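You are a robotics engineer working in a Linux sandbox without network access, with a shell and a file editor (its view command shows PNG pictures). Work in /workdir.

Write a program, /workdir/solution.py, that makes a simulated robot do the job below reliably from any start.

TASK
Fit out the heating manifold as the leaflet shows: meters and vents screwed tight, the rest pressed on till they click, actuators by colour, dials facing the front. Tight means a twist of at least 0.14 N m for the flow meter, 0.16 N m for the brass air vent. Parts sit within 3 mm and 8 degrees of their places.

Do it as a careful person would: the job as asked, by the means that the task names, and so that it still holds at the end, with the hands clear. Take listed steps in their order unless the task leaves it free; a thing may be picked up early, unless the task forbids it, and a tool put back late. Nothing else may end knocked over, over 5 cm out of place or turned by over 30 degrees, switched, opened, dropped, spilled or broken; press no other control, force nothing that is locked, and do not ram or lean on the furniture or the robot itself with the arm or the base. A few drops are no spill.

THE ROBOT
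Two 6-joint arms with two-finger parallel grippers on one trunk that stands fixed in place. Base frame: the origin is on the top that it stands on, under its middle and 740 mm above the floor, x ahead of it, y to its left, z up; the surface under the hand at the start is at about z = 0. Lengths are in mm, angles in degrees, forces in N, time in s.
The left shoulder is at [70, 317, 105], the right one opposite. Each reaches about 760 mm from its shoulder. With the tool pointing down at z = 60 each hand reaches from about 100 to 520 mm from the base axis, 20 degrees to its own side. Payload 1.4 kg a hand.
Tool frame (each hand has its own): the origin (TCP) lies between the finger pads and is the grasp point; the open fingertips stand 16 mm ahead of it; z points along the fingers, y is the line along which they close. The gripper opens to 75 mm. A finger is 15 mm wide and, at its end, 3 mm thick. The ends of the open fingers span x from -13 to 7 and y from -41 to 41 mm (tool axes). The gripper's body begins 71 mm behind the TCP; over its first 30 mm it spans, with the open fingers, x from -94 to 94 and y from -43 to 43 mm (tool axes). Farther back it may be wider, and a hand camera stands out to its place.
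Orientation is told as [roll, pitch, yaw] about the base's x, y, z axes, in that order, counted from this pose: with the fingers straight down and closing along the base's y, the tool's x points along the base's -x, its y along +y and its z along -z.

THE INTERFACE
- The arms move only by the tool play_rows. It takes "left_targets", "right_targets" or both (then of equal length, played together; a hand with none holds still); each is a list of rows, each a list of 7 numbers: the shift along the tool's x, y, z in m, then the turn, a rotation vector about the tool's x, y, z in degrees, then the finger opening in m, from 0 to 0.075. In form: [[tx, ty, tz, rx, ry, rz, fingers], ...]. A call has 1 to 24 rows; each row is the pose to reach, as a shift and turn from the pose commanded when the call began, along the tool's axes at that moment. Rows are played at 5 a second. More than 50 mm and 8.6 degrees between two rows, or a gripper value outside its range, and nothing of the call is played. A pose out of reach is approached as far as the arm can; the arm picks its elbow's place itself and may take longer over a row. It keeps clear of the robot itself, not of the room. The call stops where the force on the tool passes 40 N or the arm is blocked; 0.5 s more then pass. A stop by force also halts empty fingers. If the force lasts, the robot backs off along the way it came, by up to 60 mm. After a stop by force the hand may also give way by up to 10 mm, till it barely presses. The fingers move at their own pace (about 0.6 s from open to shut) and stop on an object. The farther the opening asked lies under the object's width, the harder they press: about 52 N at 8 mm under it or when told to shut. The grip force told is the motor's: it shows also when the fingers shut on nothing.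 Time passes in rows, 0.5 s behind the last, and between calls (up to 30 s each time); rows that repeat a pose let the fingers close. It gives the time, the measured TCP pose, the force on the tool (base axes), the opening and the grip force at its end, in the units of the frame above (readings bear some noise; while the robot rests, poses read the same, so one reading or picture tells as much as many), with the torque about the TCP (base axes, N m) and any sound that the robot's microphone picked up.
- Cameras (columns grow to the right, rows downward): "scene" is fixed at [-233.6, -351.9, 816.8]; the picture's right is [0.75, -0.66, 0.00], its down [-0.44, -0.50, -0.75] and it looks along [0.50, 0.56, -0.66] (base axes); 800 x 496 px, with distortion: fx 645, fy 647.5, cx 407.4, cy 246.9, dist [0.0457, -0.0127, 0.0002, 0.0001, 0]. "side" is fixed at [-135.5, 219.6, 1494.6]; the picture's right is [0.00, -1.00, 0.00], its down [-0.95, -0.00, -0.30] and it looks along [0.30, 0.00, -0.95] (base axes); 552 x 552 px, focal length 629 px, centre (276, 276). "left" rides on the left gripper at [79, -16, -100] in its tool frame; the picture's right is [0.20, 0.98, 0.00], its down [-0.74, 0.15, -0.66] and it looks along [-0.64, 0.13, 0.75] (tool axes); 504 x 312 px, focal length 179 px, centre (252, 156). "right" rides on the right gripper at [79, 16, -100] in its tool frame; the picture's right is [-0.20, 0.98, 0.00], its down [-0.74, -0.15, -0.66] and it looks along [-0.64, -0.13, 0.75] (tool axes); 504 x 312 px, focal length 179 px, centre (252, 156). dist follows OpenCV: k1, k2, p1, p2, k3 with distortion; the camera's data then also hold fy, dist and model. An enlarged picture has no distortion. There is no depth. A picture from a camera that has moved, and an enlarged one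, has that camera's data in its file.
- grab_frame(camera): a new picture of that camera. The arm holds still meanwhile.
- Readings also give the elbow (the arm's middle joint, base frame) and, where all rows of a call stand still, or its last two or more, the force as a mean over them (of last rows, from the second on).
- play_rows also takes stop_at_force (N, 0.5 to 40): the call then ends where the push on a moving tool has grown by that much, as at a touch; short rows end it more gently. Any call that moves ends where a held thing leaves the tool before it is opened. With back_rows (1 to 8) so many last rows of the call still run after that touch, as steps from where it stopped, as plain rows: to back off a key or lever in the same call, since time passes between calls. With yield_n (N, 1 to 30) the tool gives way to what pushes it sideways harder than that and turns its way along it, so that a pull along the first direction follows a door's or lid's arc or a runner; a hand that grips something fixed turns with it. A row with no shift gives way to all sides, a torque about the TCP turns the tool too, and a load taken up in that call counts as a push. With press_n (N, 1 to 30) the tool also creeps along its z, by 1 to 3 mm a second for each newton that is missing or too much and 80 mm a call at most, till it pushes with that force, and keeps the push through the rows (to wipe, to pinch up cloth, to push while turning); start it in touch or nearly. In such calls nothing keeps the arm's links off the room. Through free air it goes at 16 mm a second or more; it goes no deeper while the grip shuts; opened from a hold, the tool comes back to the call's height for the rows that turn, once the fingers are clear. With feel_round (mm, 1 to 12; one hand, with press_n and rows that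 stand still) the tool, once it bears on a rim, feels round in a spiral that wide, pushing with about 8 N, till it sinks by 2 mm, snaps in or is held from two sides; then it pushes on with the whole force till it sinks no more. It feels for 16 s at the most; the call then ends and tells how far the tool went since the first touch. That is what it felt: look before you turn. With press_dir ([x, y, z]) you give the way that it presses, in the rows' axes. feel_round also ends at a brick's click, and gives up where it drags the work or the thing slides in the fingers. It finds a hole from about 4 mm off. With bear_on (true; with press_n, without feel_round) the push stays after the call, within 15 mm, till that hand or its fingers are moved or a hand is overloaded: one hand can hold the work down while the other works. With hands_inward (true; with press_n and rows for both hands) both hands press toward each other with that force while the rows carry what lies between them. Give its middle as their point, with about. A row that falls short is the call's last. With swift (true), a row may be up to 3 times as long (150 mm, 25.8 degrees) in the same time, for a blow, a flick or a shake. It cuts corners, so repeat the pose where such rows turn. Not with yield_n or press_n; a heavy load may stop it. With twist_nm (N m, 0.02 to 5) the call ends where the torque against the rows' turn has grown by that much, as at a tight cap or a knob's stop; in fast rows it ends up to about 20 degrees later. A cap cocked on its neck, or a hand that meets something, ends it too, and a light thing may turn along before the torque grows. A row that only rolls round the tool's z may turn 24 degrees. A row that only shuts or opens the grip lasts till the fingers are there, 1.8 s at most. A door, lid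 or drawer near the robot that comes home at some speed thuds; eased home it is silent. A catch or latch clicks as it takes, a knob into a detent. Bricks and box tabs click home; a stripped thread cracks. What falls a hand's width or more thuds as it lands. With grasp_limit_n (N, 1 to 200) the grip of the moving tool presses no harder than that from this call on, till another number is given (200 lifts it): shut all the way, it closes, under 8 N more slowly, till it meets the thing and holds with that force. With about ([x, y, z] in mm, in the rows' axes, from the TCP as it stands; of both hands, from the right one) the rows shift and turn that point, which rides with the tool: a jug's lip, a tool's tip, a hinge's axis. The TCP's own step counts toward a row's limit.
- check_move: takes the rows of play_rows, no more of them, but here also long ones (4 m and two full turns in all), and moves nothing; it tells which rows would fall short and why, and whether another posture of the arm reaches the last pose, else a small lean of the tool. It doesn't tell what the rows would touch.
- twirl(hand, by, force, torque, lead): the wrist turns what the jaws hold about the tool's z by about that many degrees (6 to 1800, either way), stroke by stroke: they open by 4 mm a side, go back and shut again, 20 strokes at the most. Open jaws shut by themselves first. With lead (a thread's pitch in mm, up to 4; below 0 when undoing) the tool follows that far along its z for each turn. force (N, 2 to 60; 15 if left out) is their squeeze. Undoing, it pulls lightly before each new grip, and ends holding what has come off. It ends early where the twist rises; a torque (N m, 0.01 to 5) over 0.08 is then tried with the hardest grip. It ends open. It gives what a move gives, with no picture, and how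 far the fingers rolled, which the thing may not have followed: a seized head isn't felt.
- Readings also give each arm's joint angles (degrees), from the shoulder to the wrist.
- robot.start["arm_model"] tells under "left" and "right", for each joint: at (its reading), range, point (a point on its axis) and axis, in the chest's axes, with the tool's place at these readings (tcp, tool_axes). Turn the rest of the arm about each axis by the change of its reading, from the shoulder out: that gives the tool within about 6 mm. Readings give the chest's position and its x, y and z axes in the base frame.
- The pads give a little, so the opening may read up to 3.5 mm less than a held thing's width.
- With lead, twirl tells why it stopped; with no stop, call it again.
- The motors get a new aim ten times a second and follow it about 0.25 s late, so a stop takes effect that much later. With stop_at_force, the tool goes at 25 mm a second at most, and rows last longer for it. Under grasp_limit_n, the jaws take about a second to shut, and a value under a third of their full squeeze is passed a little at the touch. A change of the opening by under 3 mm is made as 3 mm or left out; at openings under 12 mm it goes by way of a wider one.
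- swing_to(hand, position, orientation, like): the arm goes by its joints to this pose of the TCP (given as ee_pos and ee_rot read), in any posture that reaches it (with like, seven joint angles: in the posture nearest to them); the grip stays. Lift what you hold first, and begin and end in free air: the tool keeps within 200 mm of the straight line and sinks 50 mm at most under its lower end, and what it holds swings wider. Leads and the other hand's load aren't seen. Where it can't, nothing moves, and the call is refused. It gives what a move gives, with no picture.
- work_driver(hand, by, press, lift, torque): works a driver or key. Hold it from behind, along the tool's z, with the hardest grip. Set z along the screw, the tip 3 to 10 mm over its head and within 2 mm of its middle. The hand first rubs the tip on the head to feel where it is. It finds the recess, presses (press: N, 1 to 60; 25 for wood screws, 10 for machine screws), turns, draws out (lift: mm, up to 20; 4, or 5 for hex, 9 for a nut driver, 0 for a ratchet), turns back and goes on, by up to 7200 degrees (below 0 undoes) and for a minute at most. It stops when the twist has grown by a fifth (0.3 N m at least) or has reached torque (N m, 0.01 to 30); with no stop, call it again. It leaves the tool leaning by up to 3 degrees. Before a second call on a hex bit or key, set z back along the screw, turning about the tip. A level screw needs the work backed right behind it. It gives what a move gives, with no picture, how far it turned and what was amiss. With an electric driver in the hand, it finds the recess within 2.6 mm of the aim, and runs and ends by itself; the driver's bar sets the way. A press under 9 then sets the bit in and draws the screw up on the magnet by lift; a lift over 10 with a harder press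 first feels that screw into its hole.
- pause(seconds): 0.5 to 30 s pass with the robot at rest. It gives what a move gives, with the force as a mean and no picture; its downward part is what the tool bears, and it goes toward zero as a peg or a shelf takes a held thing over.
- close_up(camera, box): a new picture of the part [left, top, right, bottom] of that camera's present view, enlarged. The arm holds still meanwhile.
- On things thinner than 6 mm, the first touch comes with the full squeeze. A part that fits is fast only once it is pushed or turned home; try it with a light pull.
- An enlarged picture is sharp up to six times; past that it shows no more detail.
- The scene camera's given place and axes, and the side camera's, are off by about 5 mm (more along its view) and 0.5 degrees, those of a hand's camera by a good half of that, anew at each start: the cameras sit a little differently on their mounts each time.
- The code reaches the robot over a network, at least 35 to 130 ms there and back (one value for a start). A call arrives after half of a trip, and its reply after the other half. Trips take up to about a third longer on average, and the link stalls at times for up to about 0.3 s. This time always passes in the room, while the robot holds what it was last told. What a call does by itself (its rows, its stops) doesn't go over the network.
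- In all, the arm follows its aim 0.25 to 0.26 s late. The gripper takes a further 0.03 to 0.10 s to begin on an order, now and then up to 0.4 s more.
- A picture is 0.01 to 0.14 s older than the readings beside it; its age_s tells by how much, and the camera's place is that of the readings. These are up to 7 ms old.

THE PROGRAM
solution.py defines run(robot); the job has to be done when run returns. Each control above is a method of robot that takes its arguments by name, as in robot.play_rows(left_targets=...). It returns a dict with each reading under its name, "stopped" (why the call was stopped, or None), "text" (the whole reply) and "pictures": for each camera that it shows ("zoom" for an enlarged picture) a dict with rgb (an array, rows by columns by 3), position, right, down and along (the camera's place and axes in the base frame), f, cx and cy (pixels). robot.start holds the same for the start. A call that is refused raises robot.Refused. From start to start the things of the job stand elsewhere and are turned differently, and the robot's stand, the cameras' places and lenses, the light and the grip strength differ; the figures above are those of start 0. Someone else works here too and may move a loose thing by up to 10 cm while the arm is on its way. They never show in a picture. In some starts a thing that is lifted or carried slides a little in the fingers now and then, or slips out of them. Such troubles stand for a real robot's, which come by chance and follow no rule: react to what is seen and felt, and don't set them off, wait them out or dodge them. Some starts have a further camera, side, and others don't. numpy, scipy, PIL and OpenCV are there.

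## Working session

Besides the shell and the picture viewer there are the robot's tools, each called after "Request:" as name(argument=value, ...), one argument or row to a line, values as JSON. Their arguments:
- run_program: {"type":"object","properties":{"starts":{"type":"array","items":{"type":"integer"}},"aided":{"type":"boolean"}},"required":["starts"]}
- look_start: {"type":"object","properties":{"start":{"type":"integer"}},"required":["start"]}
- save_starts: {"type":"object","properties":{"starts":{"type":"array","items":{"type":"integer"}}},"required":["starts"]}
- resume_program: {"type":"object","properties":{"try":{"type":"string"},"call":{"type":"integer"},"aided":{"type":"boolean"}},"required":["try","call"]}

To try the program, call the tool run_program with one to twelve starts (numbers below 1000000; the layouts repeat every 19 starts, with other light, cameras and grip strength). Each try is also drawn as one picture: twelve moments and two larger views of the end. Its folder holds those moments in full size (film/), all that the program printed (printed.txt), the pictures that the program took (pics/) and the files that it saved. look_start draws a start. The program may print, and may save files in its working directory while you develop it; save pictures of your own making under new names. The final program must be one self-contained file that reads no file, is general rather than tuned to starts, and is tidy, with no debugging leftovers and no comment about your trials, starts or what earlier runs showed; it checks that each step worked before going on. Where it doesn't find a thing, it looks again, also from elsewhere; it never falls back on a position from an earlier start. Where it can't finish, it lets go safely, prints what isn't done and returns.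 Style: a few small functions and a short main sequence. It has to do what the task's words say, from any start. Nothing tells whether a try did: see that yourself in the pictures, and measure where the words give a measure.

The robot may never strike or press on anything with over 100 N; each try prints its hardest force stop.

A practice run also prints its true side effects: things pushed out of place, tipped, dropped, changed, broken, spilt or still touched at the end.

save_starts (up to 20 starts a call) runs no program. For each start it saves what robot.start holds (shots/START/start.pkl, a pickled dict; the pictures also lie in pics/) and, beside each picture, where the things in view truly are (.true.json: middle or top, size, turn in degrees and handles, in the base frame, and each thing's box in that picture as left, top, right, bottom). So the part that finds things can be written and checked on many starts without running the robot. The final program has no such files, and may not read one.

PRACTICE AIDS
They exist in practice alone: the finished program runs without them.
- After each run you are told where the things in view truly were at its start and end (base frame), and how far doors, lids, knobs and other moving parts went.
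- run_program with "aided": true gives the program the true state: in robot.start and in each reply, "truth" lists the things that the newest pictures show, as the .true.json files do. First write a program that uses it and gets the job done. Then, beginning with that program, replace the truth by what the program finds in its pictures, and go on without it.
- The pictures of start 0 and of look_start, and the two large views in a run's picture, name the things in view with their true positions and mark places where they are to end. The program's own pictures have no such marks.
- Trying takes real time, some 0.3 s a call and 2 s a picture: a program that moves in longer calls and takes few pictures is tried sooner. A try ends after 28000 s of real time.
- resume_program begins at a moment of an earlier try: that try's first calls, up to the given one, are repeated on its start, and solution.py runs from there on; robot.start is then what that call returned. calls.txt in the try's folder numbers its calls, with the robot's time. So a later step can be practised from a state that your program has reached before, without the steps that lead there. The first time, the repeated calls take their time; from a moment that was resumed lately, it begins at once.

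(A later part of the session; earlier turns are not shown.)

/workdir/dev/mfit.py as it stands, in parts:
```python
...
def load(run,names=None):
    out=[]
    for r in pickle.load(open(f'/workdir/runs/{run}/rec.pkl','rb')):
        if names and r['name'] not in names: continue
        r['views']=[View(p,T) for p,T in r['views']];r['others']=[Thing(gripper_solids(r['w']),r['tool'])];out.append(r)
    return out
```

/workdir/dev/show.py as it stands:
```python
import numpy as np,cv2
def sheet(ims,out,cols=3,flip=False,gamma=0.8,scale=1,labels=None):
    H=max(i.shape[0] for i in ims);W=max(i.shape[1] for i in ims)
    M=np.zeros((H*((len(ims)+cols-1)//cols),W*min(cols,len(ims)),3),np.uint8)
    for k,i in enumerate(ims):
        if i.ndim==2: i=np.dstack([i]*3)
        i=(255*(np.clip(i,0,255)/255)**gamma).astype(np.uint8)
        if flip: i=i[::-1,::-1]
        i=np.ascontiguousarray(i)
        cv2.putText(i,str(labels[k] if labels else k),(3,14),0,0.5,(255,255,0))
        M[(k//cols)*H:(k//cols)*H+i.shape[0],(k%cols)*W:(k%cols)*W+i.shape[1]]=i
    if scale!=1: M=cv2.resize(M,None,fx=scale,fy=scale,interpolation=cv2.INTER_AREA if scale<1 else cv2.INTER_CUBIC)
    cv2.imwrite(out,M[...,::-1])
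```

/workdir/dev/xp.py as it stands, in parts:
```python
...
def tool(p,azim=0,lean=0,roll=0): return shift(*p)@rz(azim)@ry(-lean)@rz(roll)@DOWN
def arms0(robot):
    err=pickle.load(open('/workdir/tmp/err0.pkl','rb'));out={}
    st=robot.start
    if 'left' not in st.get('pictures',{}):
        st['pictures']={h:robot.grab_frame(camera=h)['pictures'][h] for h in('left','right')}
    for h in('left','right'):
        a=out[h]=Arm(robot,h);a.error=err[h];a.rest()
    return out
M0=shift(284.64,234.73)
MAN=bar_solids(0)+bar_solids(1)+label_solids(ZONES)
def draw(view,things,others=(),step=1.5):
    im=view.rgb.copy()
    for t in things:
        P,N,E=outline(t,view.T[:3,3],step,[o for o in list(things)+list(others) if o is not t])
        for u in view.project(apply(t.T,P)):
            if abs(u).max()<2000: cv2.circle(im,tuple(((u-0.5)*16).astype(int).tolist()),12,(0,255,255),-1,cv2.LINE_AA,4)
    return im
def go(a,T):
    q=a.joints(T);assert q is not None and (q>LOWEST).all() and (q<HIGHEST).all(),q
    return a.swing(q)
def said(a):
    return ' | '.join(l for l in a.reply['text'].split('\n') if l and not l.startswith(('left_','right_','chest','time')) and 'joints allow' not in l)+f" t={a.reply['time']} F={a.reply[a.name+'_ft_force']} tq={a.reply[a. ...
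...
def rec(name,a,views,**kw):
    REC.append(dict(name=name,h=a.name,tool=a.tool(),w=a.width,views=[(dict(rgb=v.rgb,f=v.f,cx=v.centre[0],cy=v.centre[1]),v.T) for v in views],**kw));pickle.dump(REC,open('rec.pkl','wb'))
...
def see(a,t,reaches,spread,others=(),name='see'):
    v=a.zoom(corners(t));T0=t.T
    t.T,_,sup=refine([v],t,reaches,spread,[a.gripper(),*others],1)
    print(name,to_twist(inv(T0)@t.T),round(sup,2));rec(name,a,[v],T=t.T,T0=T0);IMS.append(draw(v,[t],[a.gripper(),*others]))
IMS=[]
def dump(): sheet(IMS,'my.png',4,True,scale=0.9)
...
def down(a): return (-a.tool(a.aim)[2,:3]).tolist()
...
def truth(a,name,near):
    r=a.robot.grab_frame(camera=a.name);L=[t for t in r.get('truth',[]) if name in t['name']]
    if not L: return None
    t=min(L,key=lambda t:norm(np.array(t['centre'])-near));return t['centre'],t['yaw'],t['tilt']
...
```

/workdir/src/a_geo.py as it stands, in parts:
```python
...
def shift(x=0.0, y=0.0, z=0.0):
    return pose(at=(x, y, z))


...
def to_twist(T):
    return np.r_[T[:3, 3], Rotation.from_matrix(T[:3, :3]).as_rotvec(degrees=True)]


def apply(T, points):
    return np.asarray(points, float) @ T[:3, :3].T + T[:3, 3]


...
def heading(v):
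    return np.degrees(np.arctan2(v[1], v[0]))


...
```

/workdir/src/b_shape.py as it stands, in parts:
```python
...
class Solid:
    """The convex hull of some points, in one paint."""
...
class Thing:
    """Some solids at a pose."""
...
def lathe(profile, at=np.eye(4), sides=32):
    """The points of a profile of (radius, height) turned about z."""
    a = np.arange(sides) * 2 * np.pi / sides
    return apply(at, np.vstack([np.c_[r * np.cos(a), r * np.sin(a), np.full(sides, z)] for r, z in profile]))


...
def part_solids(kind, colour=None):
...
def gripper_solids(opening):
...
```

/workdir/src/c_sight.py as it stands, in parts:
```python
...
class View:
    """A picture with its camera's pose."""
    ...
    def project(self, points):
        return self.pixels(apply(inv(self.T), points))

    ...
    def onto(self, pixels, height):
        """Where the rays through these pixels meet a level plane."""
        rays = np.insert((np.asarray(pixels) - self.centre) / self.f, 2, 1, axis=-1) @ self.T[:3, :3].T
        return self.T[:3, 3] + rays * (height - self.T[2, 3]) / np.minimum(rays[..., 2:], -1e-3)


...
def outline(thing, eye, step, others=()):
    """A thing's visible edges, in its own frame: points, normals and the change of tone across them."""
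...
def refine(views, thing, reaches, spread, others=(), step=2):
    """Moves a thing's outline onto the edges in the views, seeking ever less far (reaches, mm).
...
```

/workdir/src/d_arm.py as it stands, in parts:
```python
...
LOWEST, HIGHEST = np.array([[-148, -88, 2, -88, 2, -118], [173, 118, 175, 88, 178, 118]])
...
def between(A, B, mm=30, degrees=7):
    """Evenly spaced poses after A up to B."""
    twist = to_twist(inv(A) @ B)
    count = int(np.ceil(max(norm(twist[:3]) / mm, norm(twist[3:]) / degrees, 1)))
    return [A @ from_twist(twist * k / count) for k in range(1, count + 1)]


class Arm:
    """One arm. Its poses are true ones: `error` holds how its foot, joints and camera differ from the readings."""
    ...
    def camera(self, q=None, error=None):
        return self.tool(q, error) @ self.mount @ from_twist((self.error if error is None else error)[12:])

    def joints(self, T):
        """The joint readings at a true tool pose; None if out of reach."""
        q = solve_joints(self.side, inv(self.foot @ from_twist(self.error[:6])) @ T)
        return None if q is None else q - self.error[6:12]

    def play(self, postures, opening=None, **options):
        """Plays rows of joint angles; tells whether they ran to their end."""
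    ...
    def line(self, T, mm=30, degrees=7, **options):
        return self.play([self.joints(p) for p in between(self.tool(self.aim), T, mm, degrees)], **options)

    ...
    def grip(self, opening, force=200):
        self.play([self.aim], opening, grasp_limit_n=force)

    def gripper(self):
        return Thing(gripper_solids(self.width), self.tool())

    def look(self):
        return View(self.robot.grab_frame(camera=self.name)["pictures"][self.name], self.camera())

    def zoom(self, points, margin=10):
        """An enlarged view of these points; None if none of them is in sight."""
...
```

```bash
cd /workdir; cat >> dev/xp.py <<'E'
def descend(a,T,lead,up=12,mm=3,**kw):
    """from up above T straight down to T, joints led by lead"""
    top=shift(z=up)@T
    a.play([a.joints(p)+lead for p in between(a.tool(a.aim-lead),top,6)]+[a.joints(top)+lead])
    return a.play([a.joints(p)+lead for p in between(top,T,mm)],**kw)
def aim(a,T,point,lead=np.zeros(6),within=0.5):
    for k in range(4):
        descend(a,T,lead);miss=apply(T,point)-apply(a.tool(),point);print(' miss',miss)
        if norm(miss[:2])<within and abs(miss[2])<1.5: break
        lead=lead+(a.joints(T)-a.q)*(1 if k==0 else 0.7)
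    return lead
def pick2(a,t,T,opening,others=(),up=45,force=200):
    go(a,shift(z=up+40)@T);a.line(shift(z=up)@T,opening=opening);T0=t.T
    see(a,t,[4,3,2,1,0.7],[4,4,3,.3,.3,5],others,'before')
    T=t.T@inv(T0)@T
    lead=aim(a,shift(z=20)@T,(0,0,0),within=1)
    a.play([a.joints(p)+lead for p in between(shift(z=20)@T,T,4)]);print('at',to_twist(inv(T)@a.tool()))
    a.grip(0,force);G=inv(a.tool())@t.T;print('grip',said(a),to_twist(G))
    a.line(shift(z=up)@T,10);t.T=a.tool()@G
    see(a,t,[3,2,1,0.7],[2,2,2,3,3,3],others,'held')
    return inv(a.tool())@t.T
def hover2(a,t,G,man,slot,T,others=(),gap=5,up=50,off=(0,0,0)):
    """slot: part's pose at the rim; T: tool pose for it"""
    spin=inv(man.T@slot)@T@G;spin=rz(heading(spin[:3,0]))
    go(a,shift(z=up)@T);descend(a,shift(z=gap+5)@T,0)
    t.T=a.tool()@G;lead=a.aim-a.q
    vs=[a.zoom(apply(man.T@slot,box((-50,50),(-70,70),(-20,20))),0),a.look()];T0=man.T
    man.T,_,sup=refine(vs,man,[5,3,2,1,0.7],[4,4,4,.4,.4,.4],[a.gripper(),t,*others],2);print('man',to_twist(inv(T0)@man.T),round(sup,2),apply(man.T,slot[:3,3])-apply(T0,slot[:3,3]))
    rec('man',a,vs,T=man.T);IMS.append(draw(vs[0],[man],[a.gripper(),t],2))
    see(a,t,[2,1,0.7],[1,1,1,2,2,2],[man,*others],'hover');G=inv(a.tool())@t.T
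    T=shift(*off)@man.T@slot@spin@inv(G)
    lead=aim(a,shift(z=gap)@T,G[:3,3],lead)
    return T,G,lead
def through(a,T,lead,z0,z1,mm=3,**kw):
    return a.play([a.joints(p)+lead for p in between(shift(z=z0)@T,shift(z=z1)@T,mm)],**kw)
E
cat > solution.py <<'E'
import sys;sys.path.insert(0,'/workdir/dev')
from xp import *
def run(robot):
    A=arms0(robot);a=A['left'];print(a.tool()[:3,3])
    a.line(shift(z=80)@a.tool(),opening=50)
    man=Thing(MAN,M0);meter=Thing(part_solids('meter'),M0@shift(0,-75,86))
    t=Thing(part_solids('collar'),shift(272,581,0))
    G=pick2(a,t,tool([272,581,14],50,30),55,force=25)
    go(a,tool([272,500,230],40,30))
    slot=shift(0,-75,156)
    T=tool([0,0,0],-25,30);T=shift(*(apply(M0@slot,(0,0,0))-apply(T@G,(0,0,0))))@T
    T,G,lead=hover2(a,t,G,man,slot,T,[meter])
    rel=lambda:to_twist(inv(man.T@shift(0,-75,0))@a.tool()@G)
    through(a,T,lead,5,-75,4,stop_at_force=8);print(said(a),rel(),truth(a,'collar',[284,160,100]))
    for p in (8,15,25):
        a.play([a.aim]*4,press_n=p,press_dir=down(a));print(p,said(a),rel(),truth(a,'collar',[284,160,100]))
    a.grip(50);print(said(a));a.line(shift(z=90)@a.tool());IMS.append(a.look().rgb);print(truth(a,'collar',[284,160,100]))
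    # actuator
    go(a,tool([272,450,250],40,30))
    t=Thing(part_solids('actuator','green'),shift(354,503,0))
    G=pick2(a,t,tool([354,503,36],35,30),60,force=40,up=50)
    go(a,tool([300,450,250],30,30))
    slot=BARS[1]@shift(0,75,101)
    T=tool([0,0,0],0,35);T=shift(*(apply(M0@slot,(0,0,0))-apply(T@G,(0,0,0))))@T
    T,G,lead=hover2(a,t,G,man,slot,T)
    rel=lambda:to_twist(inv(man.T@BARS[1]@shift(0,75,0))@a.tool()@G)
    through(a,T,lead,5,-25,3,stop_at_force=8);print(said(a),rel(),truth(a,'green',[374,310,150]))
    for p in (8,15,25):
        a.play([a.aim]*4,press_n=p,press_dir=down(a));print(p,said(a),rel(),truth(a,'green',[374,310,150]))
    a.grip(60);print(said(a));a.line(shift(z=60)@a.tool());IMS.append(a.look().rgb);print(truth(a,'green',[374,310,150]))
    dump()
E
python3 - <<'E'
import sys;sys.path.insert(0,'/workdir/dev')
from xp import *
class R: start=pickle.load(open('shots/0/start.pkl','rb'))
a=Arm(R,'left');a.error=pickle.load(open('/workdir/tmp/err0.pkl','rb'))['left']
for T in (tool([272,581,14],50,30),tool([272,581,100],50,30),tool([272,500,230],40,30),tool([284,160,220],-25,30),tool([284,160,100],-25,30),tool([272,450,250],40,30),tool([354,503,36],35,30),tool([354,503,130],35,30),tool([300,450,250],30,30),tool([374,310,230],0,35)):
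    q=a.joints(T);print(q,(q>LOWEST).all() and (q<HIGHEST).all())
E
tail -3 runs/013_start0/calls.txt
```

```text
[-49.5   9.4 123.5  22.4  92.2  -1.5] True
[-49.4   3.3 109.5  42.5  92.3  -1.4] True
[-39.6  -5.8  88.3  72.9  92.   -1.5] True
[ 30.6 -11.9  95.4  71.6  93.7   3.6] True
[ 31.  -15.1 125.5  44.7  93.9   3.9] True
[-30.4  -9.8  86.6  78.9  96.5   6.6] True
[-31.7   9.3 118.1  28.   93.4   1.2] True
[-31.6   5.  101.   49.4  93.4   1.2] True
[-28.9  -5.1  82.8  77.8  92.2  -0.8] True
[-1.6 -4.6 89.2 65.8 90.3 -2.7] True
150 206.2 s grab_frame
151 207.0 s play_rows
152 207.1 s close_up
```

Request:
resume_program(
  try="013_start0",
  call=152,
  aided=true,
)

```text
start 0: the program crashed; ended at 290 s after 60 calls; force stops 4, the hardest at 45 N; side effects: none; picture: runs/022_start0/film.png
truly, at the start (base frame, mm): flow meter middle [274.0, -5.0, 53.0], turned -79.0 degrees; flow meter middle [287.0, -70.0, 53.0], turned -79.0 degrees; flow meter middle [299.0, -134.0, 53.0], turned -79.0 degrees; flow meter middle [336.0, 7.0, 53.0], turned -79.0 degrees; red locking collar middle [272.0, 581.0, 11.0], turned 39.0 degrees; red locking collar middle [69.0, 483.0, 11.0], turned -146.0 degrees; red locking collar middle [278.0, 741.0, 11.0], turned 90.0 degrees; red locking collar middle [521.0, 413.0, 11.0], turned 2.0 degrees; brass air vent middle [349.0, -57.0, 52.0], turned -79.0 degrees; brass air vent middle [362.0, -122.0, 52.0], turned -79.0 degrees; green actuator middle [354.0, 503.0, 26.0], turned -101.0 degrees; yellow actuator middle [382.0, 718.0, 21.0], turned 117.0 degrees; purple actuator middle [436.0, 539.0, 26.0], turned -75.0 degrees; orange actuator middle [365.0, 592.0, 26.0], turned -108.0 degrees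; red valve handle middle [143.0, 505.0, 9.0], turned -176.0 degrees; blue valve handle middle [621.0, 540.0, 9.0], turned 140.0 degrees
truly, at the end (base frame, mm): flow meter middle [285.0, 160.0, 121.0], turned -12.0 degrees; flow meter middle [287.0, -70.0, 53.0], turned -79.0 degrees; flow meter middle [299.0, -134.0, 53.0], turned -79.0 degrees; flow meter middle [336.0, 8.0, 53.0], turned -79.0 degrees; red locking collar middle [285.0, 160.0, 96.0], turned -38.0 degrees; red locking collar middle [69.0, 483.0, 11.0], turned -146.0 degrees; red locking collar middle [278.0, 741.0, 11.0], turned 90.0 degrees; red locking collar middle [521.0, 413.0, 11.0], turned 2.0 degrees; brass air vent middle [349.0, -57.0, 52.0], turned -79.0 degrees; brass air vent middle [362.0, -122.0, 52.0], turned -79.0 degrees; green actuator middle [376.0, 407.0, 26.0], turned -97.0 degrees; yellow actuator middle [382.0, 718.0, 21.0], turned 117.0 degrees; purple actuator middle [436.0, 539.0, 26.0], turned -75.0 degrees; orange actuator middle [365.0, 592.0, 26.0], turned -108.0 degrees; red valve handle middle [143.0, 505.0, 9.0], turned -176.0 degrees; blue valve handle middle [621.0, 540.0, 9.0], turned 140.0 degrees
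hover [ 0.   0.2 -0.1  0.2  0.2  0.1] 0.68
 miss [ 2.3 -4.3  0.7]
 miss [-0.2 -0.9 -0.7]
 miss [ 0.4 -0.4 -0.1]
 miss [-0.1  0.1 -0.9]
stops so far: 2, the hardest at 45 N | stopped in row 18 (left hand): the force on the tool changed by as much as was asked; the commanded pose now lies on the row's line, as far along as the tool got t=263.8 F=[-1.3, 0.9, -0.5] tq=[0.05, 0.02, -0.01] w=31.9 g=25.4 [  0.7  -0.6 104.1  -1.   -0.6 -75.4] ([285.0, 162.0, 116.0], -35.0, 1)
8 stops so far: 2, the hardest at 45 N t=265.3 F=[-0.8, -0.4, 1.5] tq=[0.01, 0.08, 0.02] w=31.9 g=25.0 [  1.4  -0.3  95.8  -1.   -0.6 -75.4] ([285.0, 161.0, 108.0], -35.0, 1)
15 stops so far: 2, the hardest at 45 N t=266.7 F=[-3.1, 0.1, 10.9] tq=[0.08, 0.07, 0.03] w=31.9 g=25.5 [  2.   -1.4  83.7  -1.2  -1.7 -75.6] ([285.0, 160.0, 96.0], -35.0, 2)
25 stops so far: 2, the hardest at 45 N t=268.1 F=[-8.6, 2.0, 21.1] tq=[0.13, 0.04, 0.09] w=31.9 g=25.1 [  2.5  -1.9  80.7  -1.1  -3.7 -75.6] ([285.0, 160.0, 96.0], -35.0, 3)
stops so far: 2, the hardest at 45 N t=269.2 F=[-10.7, 0.7, 20.3] tq=[0.39, -0.14, 0.21] w=49.5 g=0.0
([285.0, 160.0, 96.0], -38.0, 0)
before [ 1.   0.2 -0.1 -0.  -0.   0.1] 0.0
 miss [ -7.  -22.6 -32.9]
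 miss [ -6.3 -19.6 -29.9]
 miss [ -6.6 -22.9 -37. ]
Traceback (most recent call last):
  File "solution.py", line 21, in run
    G=pick2(a,t,tool([354,503,36],35,30),60,force=40,up=50)
  File "/workdir/dev/xp.py", line 97, in pick2
    lead=aim(a,shift(z=20)@T,(0,0,0),within=1)
  File "/workdir/dev/xp.py", line 89, in aim
    descend(a,T,lead);miss=apply(T,point)-apply(a.tool(),point);print(' miss',miss)
    ~~~~~~~^^^^^^^^^^
  File "/workdir/dev/xp.py", line 86, in descend
    return a.play([a.joints(p)+lead for p in between(top,T,mm)],**kw)
           ~~~~~~^^^^^^^^^^^^^^^^^^^^^^^^^^^^^^^^^^^^^^^^^^^^^^^^^^^^
  File "/workdir/src/d_arm.py", line 81, in play
    self.take(self.robot.play_rows(**{self.name + "_targets": rows}, **options))
              ~~~~~~~~~~~~~~~~~~~~^^^^^^^^^^^^^^^^^^^^^^^^^^^^^^^^^^^^^^^^^^^^^
Refused: row 1 steps farther than a row can; nothing moved
```

```bash
cd /workdir; cat runs/022_start0/printed.txt | cut -c1-260 | head -30; ls runs/022_start0 runs/022_start0/pics; grep -n . runs/022_start0/calls.txt | sed -n 150,185p | tr '\n' ';'
```

```text
[285.9 159.5 148.3]
before [-1.7 -0.7 -1.1  0.1  0.  -0.3] 0.7
 miss [ -2.5 -17.8 -14.4]
 miss [ 3.6 -3.   0. ]
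 miss [ 1.5 -1.  -0. ]
 miss [ 0.9 -0.2  0.2]
at [-2.3  1.7 -2.4  0.   0.  -0.4]
grip stops so far: 2, the hardest at 45 N t=238.2 F=[-0.7, -0.6, 3.4] tq=[0.03, 0.04, 0.03] w=31.9 g=25.3 [  10.3   -2.    13.9   64.6 -137.1  -17.1]
held [ 0.1  3.6  0.3 -0.6 -0.3  0.1] 0.65
man [ 0.9  1.7  0.5  0.2 -0.2  0.1] 0.9 [0.6 1.  0.2]
hover [ 0.   0.2 -0.1  0.2  0.2  0.1] 0.68
 miss [ 2.3 -4.3  0.7]
 miss [-0.2 -0.9 -0.7]
 miss [ 0.4 -0.4 -0.1]
 miss [-0.1  0.1 -0.9]
stops so far: 2, the hardest at 45 N | stopped in row 18 (left hand): the force on the tool changed by as much as was asked; the commanded pose now lies on the row's line, as far along as the tool got t=263.8 F=[-1.3, 0.9, -0.5] tq=[0.05, 0.02, -0.01] w=31.9 g
8 stops so far: 2, the hardest at 45 N t=265.3 F=[-0.8, -0.4, 1.5] tq=[0.01, 0.08, 0.02] w=31.9 g=25.0 [  1.4  -0.3  95.8  -1.   -0.6 -75.4] ([285.0, 161.0, 108.0], -35.0, 1)
15 stops so far: 2, the hardest at 45 N t=266.7 F=[-3.1, 0.1, 10.9] tq=[0.08, 0.07, 0.03] w=31.9 g=25.5 [  2.   -1.4  83.7  -1.2  -1.7 -75.6] ([285.0, 160.0, 96.0], -35.0, 2)
25 stops so far: 2, the hardest at 45 N t=268.1 F=[-8.6, 2.0, 21.1] tq=[0.13, 0.04, 0.09] w=31.9 g=25.1 [  2.5  -1.9  80.7  -1.1  -3.7 -75.6] ([285.0, 160.0, 96.0], -35.0, 3)
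stops so far: 2, the hardest at 45 N t=269.2 F=[-10.7, 0.7, 20.3] tq=[0.39, -0.14, 0.21] w=49.5 g=0.0
([285.0, 160.0, 96.0], -38.0, 0)
before [ 1.   0.2 -0.1 -0.  -0.   0.1] 0.0
 miss [ -7.  -22.6 -32.9]
 miss [ -6.3 -19.6 -29.9]
 miss [ -6.6 -22.9 -37. ]
Traceback (most recent call last):
runs/022_start0:
calls.txt
film
film.png
pics
printed.txt
rec.pkl
solution.py

runs/022_start0/pics:
183_zoom.json
183_zoom.png
184_left.json
184_left.png
185_right.json
185_right.png
191_zoom.json
191_zoom.png
206_zoom.json
206_zoom.png
212_zoom.json
212_zoom.png
213_left.json
213_left.png
214_zoom.json
214_zoom.png
225_left.json
225_left.png
227_left.json
227_left.png
229_left.json
229_left.png
231_left.json
231_left.png
234_left.json
234_left.png
235_left.json
235_left.png
240_zoom.json
240_zoom.png
150:150 206.2 s grab_frame;151:151 207.0 s play_rows;152:152 207.1 s close_up;153:153 207.1 s grab_frame;154:154 207.2 s grab_frame;155:155 208.0 s swing_to;156:156 208.7 s swing_to;157:157 209.9 s play_rows;158:158 212.9 s play_rows;159:159 214.7 s play_rows;160:160 214.7 s close_up;161:161 220.2 s play_rows;162:162 224.1 s play_rows;163:163 225.7 s play_rows;164:164 227.2 s play_rows;165:165 228.8 s play_rows;166:166 230.2 s play_rows;167:167 231.8 s play_rows;168:168 233.1 s play_rows;169:169 234.7 s play_rows;170:170 236.5 s play_rows;171:171 238.2 s play_rows;172:172 240.2 s play_rows;173:173 240.3 s close_up;174:174 241.9 s play_rows;175:175 244.2 s play_rows;176:176 246.0 s play_rows;177:177 247.4 s play_rows;178:178 247.4 s close_up;179:179 247.5 s grab_frame;180:180 247.7 s close_up;181:181 249.7 s play_rows;182:182 251.3 s play_rows;183:183 252.6 s play_rows;184:184 254.2 s play_rows;185:185 255.4 s play_rows;
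```

View /workdir/runs/022_start0/film.png

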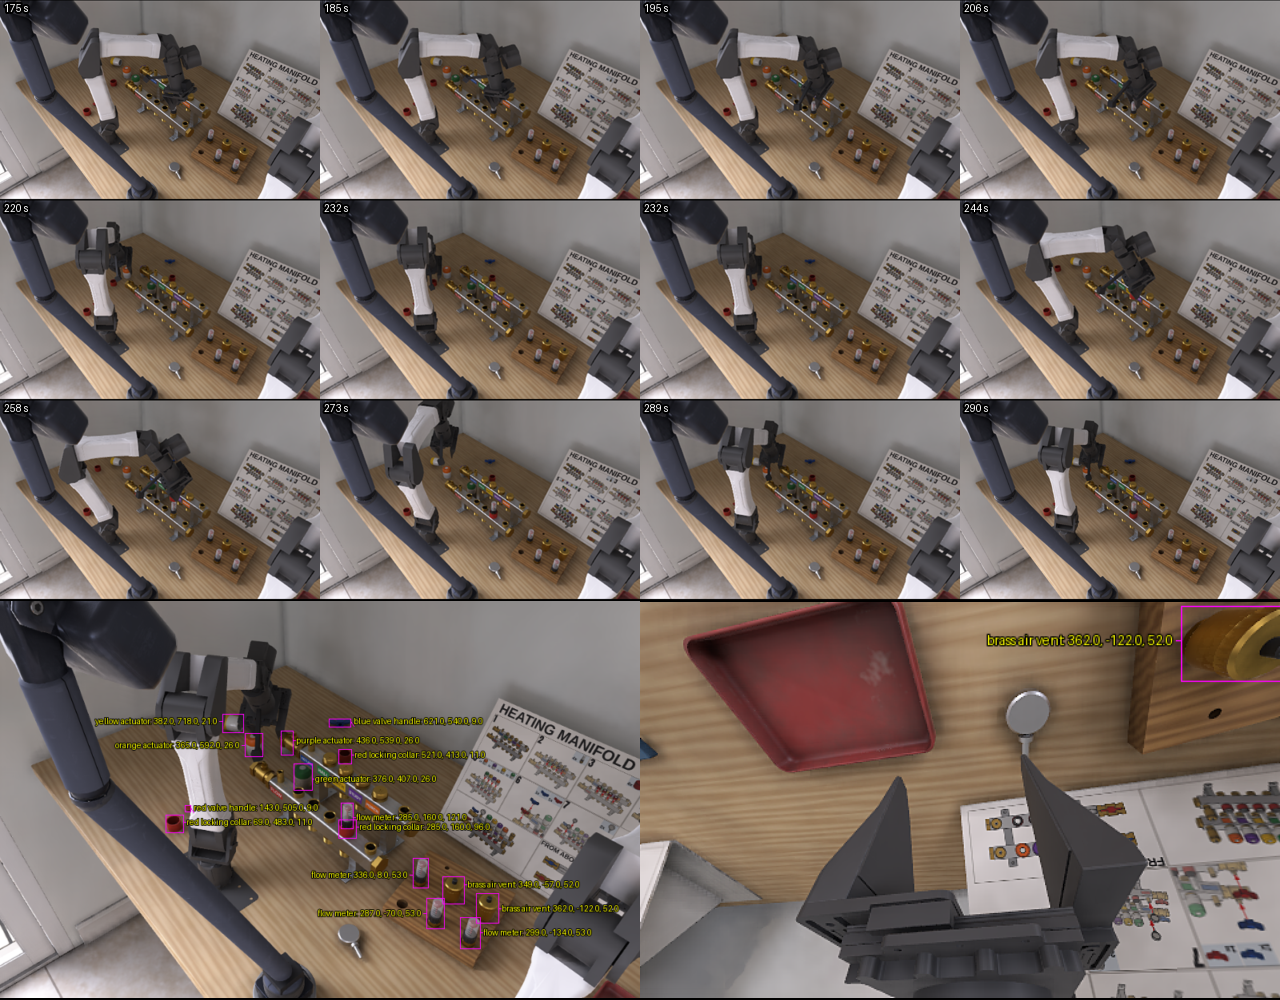

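```bash
cd /workdir; cat > solution.py <<'E'
import sys;sys.path.insert(0,'/workdir/dev')
from xp import *
def run(robot):
    A=arms0(robot);a=A['left'];b=A['right']
    go(a,tool([200,540,260],55,30));b.line(shift(z=150)@b.tool()) if b.joints(shift(z=150)@b.tool())[3]<88 else go(b,tool([390,-290,260],0,30))
    go(a,tool([300,330,260],0,30));go(a,tool([330,130,240],-30,40))
    for k,(Tb,Ta) in enumerate(POSES):
        go(b,tool(*Tb));go(a,tool(*Ta))
        v=b.zoom(apply(a.tool(),box((-100,100),(-60,60),(-260,20))),0);rec('grip',b,[v],T=a.tool(),q=a.q.copy())
    go(a,tool([300,500,300],40,40))
    for Tb in LOW:
        go(b,tool(*Tb));v=b.zoom(apply(M0,box((-40,140),(-170,230),(0,140))),0);rec('man',b,[v,b.look()])
POSES=[(([300,-130,260],60,85),([330,130,240],-30,40)),(([300,-130,260],60,85),([330,130,240],-30,40,90))]
LOW=[([200,-40,200],70,60)]
E
python3 - <<'E'
import sys;sys.path.insert(0,'/workdir/dev');sys.path.insert(0,'/workdir')
from xp import *
from solution import POSES,LOW
class R: start=pickle.load(open('shots/0/start.pkl','rb'))
a=Arm(R,'left');b=Arm(R,'right');E=pickle.load(open('/workdir/tmp/err0.pkl','rb'));a.error=E['left'];b.error=E['right']
for Tb,Ta in POSES:
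    print(b.joints(tool(*Tb)),a.joints(tool(*Ta)));C=b.camera(b.joints(tool(*Tb)));print(C[:3,3],View(b.lens,C).project(apply(tool(*Ta),[(0,0,0),(-44,0,-166)])))
for Tb in LOW: print(b.joints(tool(*Tb)),View(b.lens,b.camera(b.joints(tool(*Tb)))).project(apply(M0,[(0,0,0),(0,200,50)])))
E
ls runs/009_start0/pics runs/010_start0/pics | head -40
```

```text
[  9.  -42.2 139.3   1.4  38.4  -3.6] [30.4 -8.4 92.1 61.3 91.1 -0.8]
[ 230.4 -217.6  189.7] [[312.3  48.1]
 [348.1 123.3]]
[  9.  -42.2 139.3   1.4  38.4  -3.6] [ 19.7 -16.3 104.9  57.1  84.4  80.9]
[ 230.4 -217.6  189.7] [[312.3  48.1]
 [357.1 100.2]]
[ 53.6 -36.2 129.9  27.7  74.5  -5.6] [[255.4  31.2]
 [284.6  72.2]]
runs/009_start0/pics:
000_left.json
000_left.png
000_right.json
000_right.png
000_scene.json
000_scene.png
000_side.json
000_side.png

runs/010_start0/pics:
000_left.json
000_left.png
000_right.json
000_right.png
000_scene.json
000_scene.png
000_side.json
000_side.png
```

Request:
run_program(
  starts=[0],
)

```text
start 0: the program crashed; ended at 4 s after 3 calls; force stops 0; side effects: none; picture: runs/023_start0/film.png
truly, at the start (base frame, mm): flow meter middle [274.0, -5.0, 53.0], turned -79.0 degrees; flow meter middle [287.0, -70.0, 53.0], turned -79.0 degrees; flow meter middle [299.0, -134.0, 53.0], turned -79.0 degrees; flow meter middle [336.0, 7.0, 53.0], turned -79.0 degrees; red locking collar middle [272.0, 581.0, 11.0], turned 39.0 degrees; red locking collar middle [69.0, 483.0, 11.0], turned -146.0 degrees; red locking collar middle [278.0, 741.0, 11.0], turned 90.0 degrees; red locking collar middle [521.0, 413.0, 11.0], turned 2.0 degrees; brass air vent middle [349.0, -57.0, 52.0], turned -79.0 degrees; brass air vent middle [362.0, -122.0, 52.0], turned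 -79.0 degrees; green actuator middle [354.0, 503.0, 26.0], turned -101.0 degrees; yellow actuator middle [382.0, 718.0, 21.0], turned 117.0 degrees; purple actuator middle [436.0, 539.0, 26.0], turned -75.0 degrees; orange actuator middle [365.0, 592.0, 26.0], turned -108.0 degrees; red valve handle middle [143.0, 505.0, 9.0], turned -176.0 degrees; blue valve handle middle [621.0, 540.0, 9.0], turned 140.0 degrees
truly, at the end (base frame, mm): flow meter middle [274.0, -5.0, 53.0], turned -79.0 degrees; flow meter middle [287.0, -70.0, 53.0], turned -79.0 degrees; flow meter middle [299.0, -134.0, 53.0], turned -79.0 degrees; flow meter middle [336.0, 7.0, 53.0], turned -79.0 degrees; red locking collar middle [272.0, 581.0, 11.0], turned 39.0 degrees; red locking collar middle [69.0, 483.0, 11.0], turned -146.0 degrees; red locking collar middle [278.0, 741.0, 11.0], turned 90.0 degrees; red locking collar middle [521.0, 413.0, 11.0], turned 2.0 degrees; brass air vent middle [349.0, -57.0, 52.0], turned -79.0 degrees; brass air vent middle [362.0, -122.0, 52.0], turned -79.0 degrees; green actuator middle [354.0, 503.0, 26.0], turned -101.0 degrees; yellow actuator middle [382.0, 718.0, 21.0], turned 117.0 degrees; purple actuator middle [436.0, 539.0, 26.0], turned -75.0 degrees; orange actuator middle [365.0, 592.0, 26.0], turned -108.0 degrees; red valve handle middle [143.0, 505.0, 9.0], turned -176.0 degrees; blue valve handle middle [621.0, 540.0, 9.0], turned 140.0 degrees
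Traceback (most recent call last):
  File "solution.py", line 5, in run
    go(a,tool([200,540,260],55,30));b.line(shift(z=150)@b.tool()) if b.joints(shift(z=150)@b.tool())[3]<88 else go(b,tool([390,-290,260],0,30))
                                                                     ~~~~~~~~~~~~~~~~~~~~~~~~~~~~~~~^^^
TypeError: 'NoneType' object is not subscriptable
```

```bash
cd /workdir; sed -i 's/;b.line(shift(z=150).*$/;go(b,tool([390,-290,240],0,30))/' solution.py; sed -n 5p solution.py
```

```text
    go(a,tool([200,540,260],55,30));go(b,tool([390,-290,240],0,30))
```

Request:
run_program(
  starts=[0],
)

```text
start 0: the program ran to its end; ended at 20 s after 16 calls; force stops 0; side effects: none; picture: runs/024_start0/film.png
truly, at the start (base frame, mm): flow meter middle [274.0, -5.0, 53.0], turned -79.0 degrees; flow meter middle [287.0, -70.0, 53.0], turned -79.0 degrees; flow meter middle [299.0, -134.0, 53.0], turned -79.0 degrees; flow meter middle [336.0, 7.0, 53.0], turned -79.0 degrees; red locking collar middle [272.0, 581.0, 11.0], turned 39.0 degrees; red locking collar middle [69.0, 483.0, 11.0], turned -146.0 degrees; red locking collar middle [278.0, 741.0, 11.0], turned 90.0 degrees; red locking collar middle [521.0, 413.0, 11.0], turned 2.0 degrees; brass air vent middle [349.0, -57.0, 52.0], turned -79.0 degrees; brass air vent middle [362.0, -122.0, 52.0], turned -79.0 degrees; green actuator middle [354.0, 503.0, 26.0], turned -101.0 degrees; yellow actuator middle [382.0, 718.0, 21.0], turned 117.0 degrees; purple actuator middle [436.0, 539.0, 26.0], turned -75.0 degrees; orange actuator middle [365.0, 592.0, 26.0], turned -108.0 degrees; red valve handle middle [143.0, 505.0, 9.0], turned -176.0 degrees; blue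 valve handle middle [621.0, 540.0, 9.0], turned 140.0 degrees
truly, at the end (base frame, mm): flow meter middle [274.0, -5.0, 53.0], turned -79.0 degrees; flow meter middle [287.0, -70.0, 53.0], turned -79.0 degrees; flow meter middle [299.0, -134.0, 53.0], turned -79.0 degrees; flow meter middle [336.0, 7.0, 53.0], turned -79.0 degrees; red locking collar middle [272.0, 581.0, 11.0], turned 39.0 degrees; red locking collar middle [69.0, 483.0, 11.0], turned -146.0 degrees; red locking collar middle [278.0, 741.0, 11.0], turned 90.0 degrees; red locking collar middle [521.0, 413.0, 11.0], turned 2.0 degrees; brass air vent middle [349.0, -57.0, 52.0], turned -79.0 degrees; brass air vent middle [362.0, -122.0, 52.0], turned -79.0 degrees; green actuator middle [354.0, 503.0, 26.0], turned -101.0 degrees; yellow actuator middle [382.0, 718.0, 21.0], turned 117.0 degrees; purple actuator middle [436.0, 539.0, 26.0], turned -75.0 degrees; orange actuator middle [365.0, 592.0, 26.0], turned -108.0 degrees; red valve handle middle [143.0, 505.0, 9.0], turned -176.0 degrees; blue valve handle middle [621.0, 540.0, 9.0], turned 140.0 degrees
```

```bash
cd /workdir; cat > tmp/g2.py <<'E'
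import sys;sys.path.insert(0,'/workdir/dev')
from xp import *
R=pickle.load(open('runs/024_start0/rec.pkl','rb'));ims=[]
for r in R:
    v=View(*r['views'][0]);im=v.rgb.copy()
    if r['name']=='grip':
        im=cv2.resize(im,None,fx=2,fy=2,interpolation=cv2.INTER_CUBIC)
        g=Thing(gripper_solids(75)+[Solid('red',lathe([(30,-190),(30,-75)],shift(-44))),Solid('red',box((68,90),(-27,-5),(-111,-89)))],r['T'])
        P,N,E=outline(g,v.T[:3,3],2)
        for u in v.project(apply(g.T,P)): cv2.circle(im,tuple(((2*u-0.5)*16).astype(int).tolist()),12,(0,255,255),-1,cv2.LINE_AA,4)
    else: im=cv2.resize(draw(v,[Thing(MAN,M0)]),None,fx=2,fy=2)
    ims.append(im)
sheet(ims,'tmp/a.png',2,True,gamma=0.6,scale=0.8)
E
python3 tmp/g2.py
```

```text
(no output)
```

View /workdir/tmp/a.png

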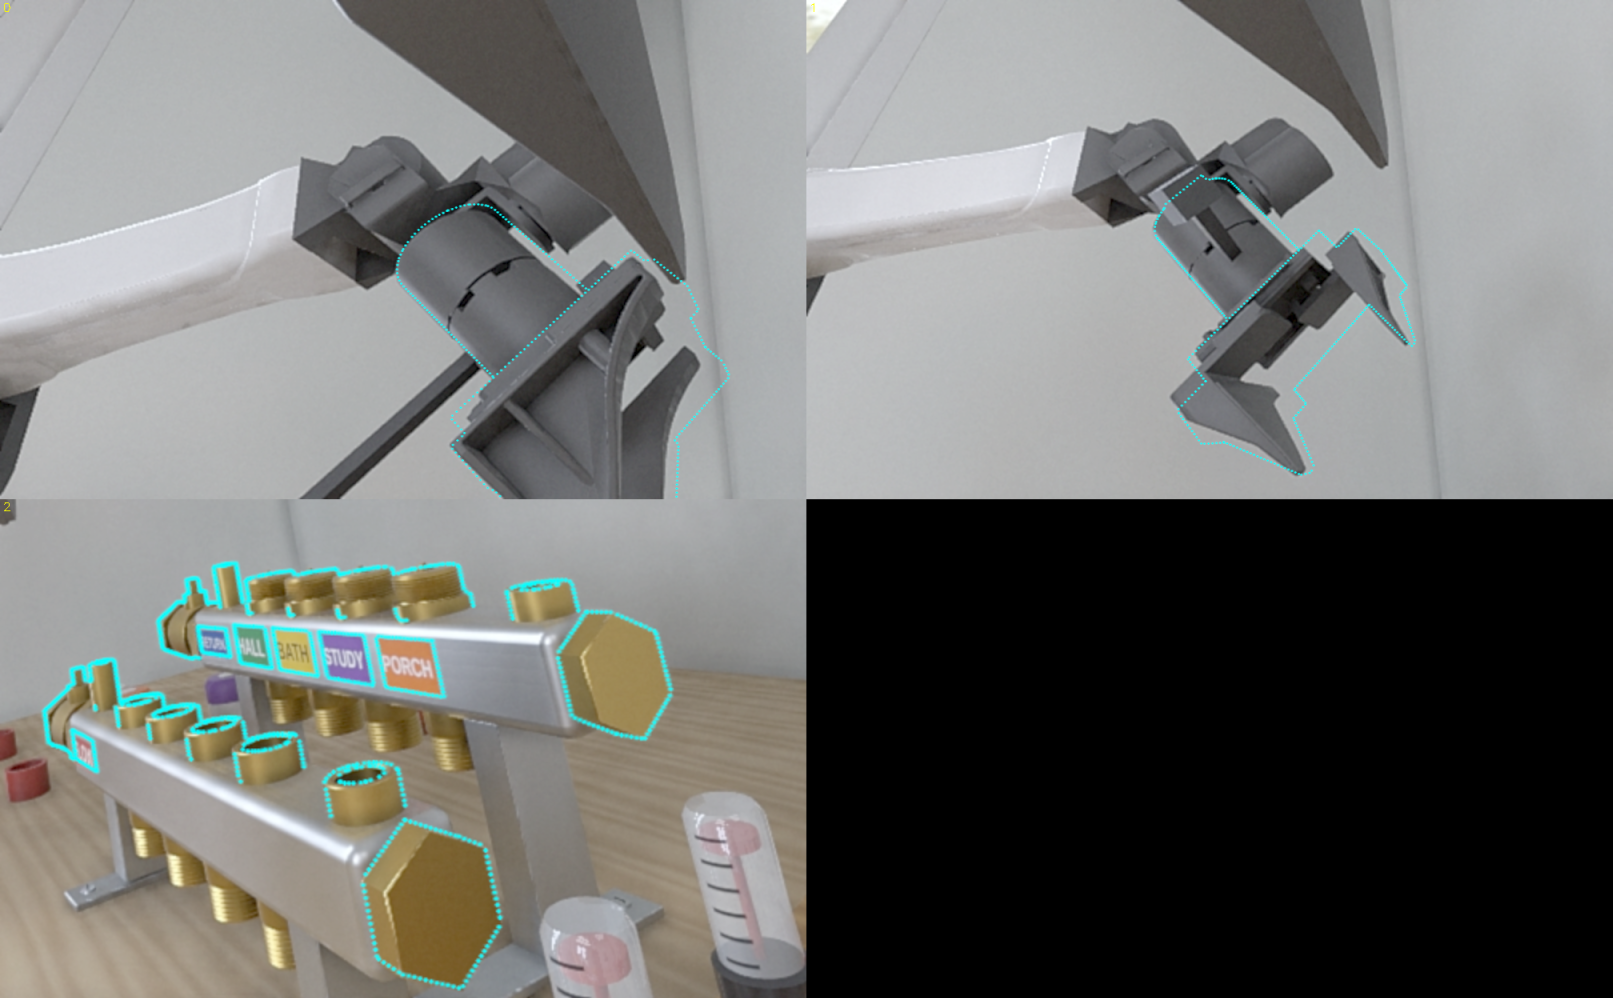

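```bash
cd /workdir; cat > tmp/g3.py <<'E'
import sys;sys.path.insert(0,'/workdir/dev')
from xp import *
R=pickle.load(open('runs/024_start0/rec.pkl','rb'));r=R[2];v=View(*r['views'][0])
def back(u,w,z): # sheet pixel -> manifold frame
    px=v.size-np.array([u,w-499])/1.6
    return apply(inv(M0),v.onto(px,z))
for n,(u,w,z) in dict(footLfrontA=(66,897,4),footLfrontB=(78,908,0),footRrearA=(664,912,4),footRrearB=(628,893,4),postRr_a=(515,940,4),postRr_b=(545,950,4),postRr_c=(598,915,4),postLf_a=(112,872,4),postLf_b=(126,878,4)).items(): print(n,back(u,w,z))
S=[]
for y in (-108,108):
    S+=[Solid('red',box((-50,140),(y-10,y+10),(0,4))),Solid('red',box((-15,15),(y-6,y+6),(0,45))),Solid('red',box((75,105),(y-6,y+6),(0,85)))]
for b in BARS:
    for y in PORTS: S.append(Solid('red',lathe([(10,17),(10,45)],b@shift(y=y))))
im=draw(v,[Thing(S,M0)],[Thing(MAN,M0)],2.5)
sheet([im],'tmp/a.png',1,True,scale=2)
E
python3 tmp/g3.py
```

```text
footLfrontA [-45.3 103.9   4. ]
footLfrontB [-41.8  95.5   0. ]
footRrearA [ 128.7 -124.3    4. ]
footRrearB [ 132.2 -104.6    4. ]
postRr_a [ 77.7 -97.5   4. ]
postRr_b [  80.1 -110.7    4. ]
postRr_c [ 111.5 -107.7    4. ]
postLf_a [-17.2 114.3   4. ]
postLf_b [-14.1  99.1   4. ]
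```

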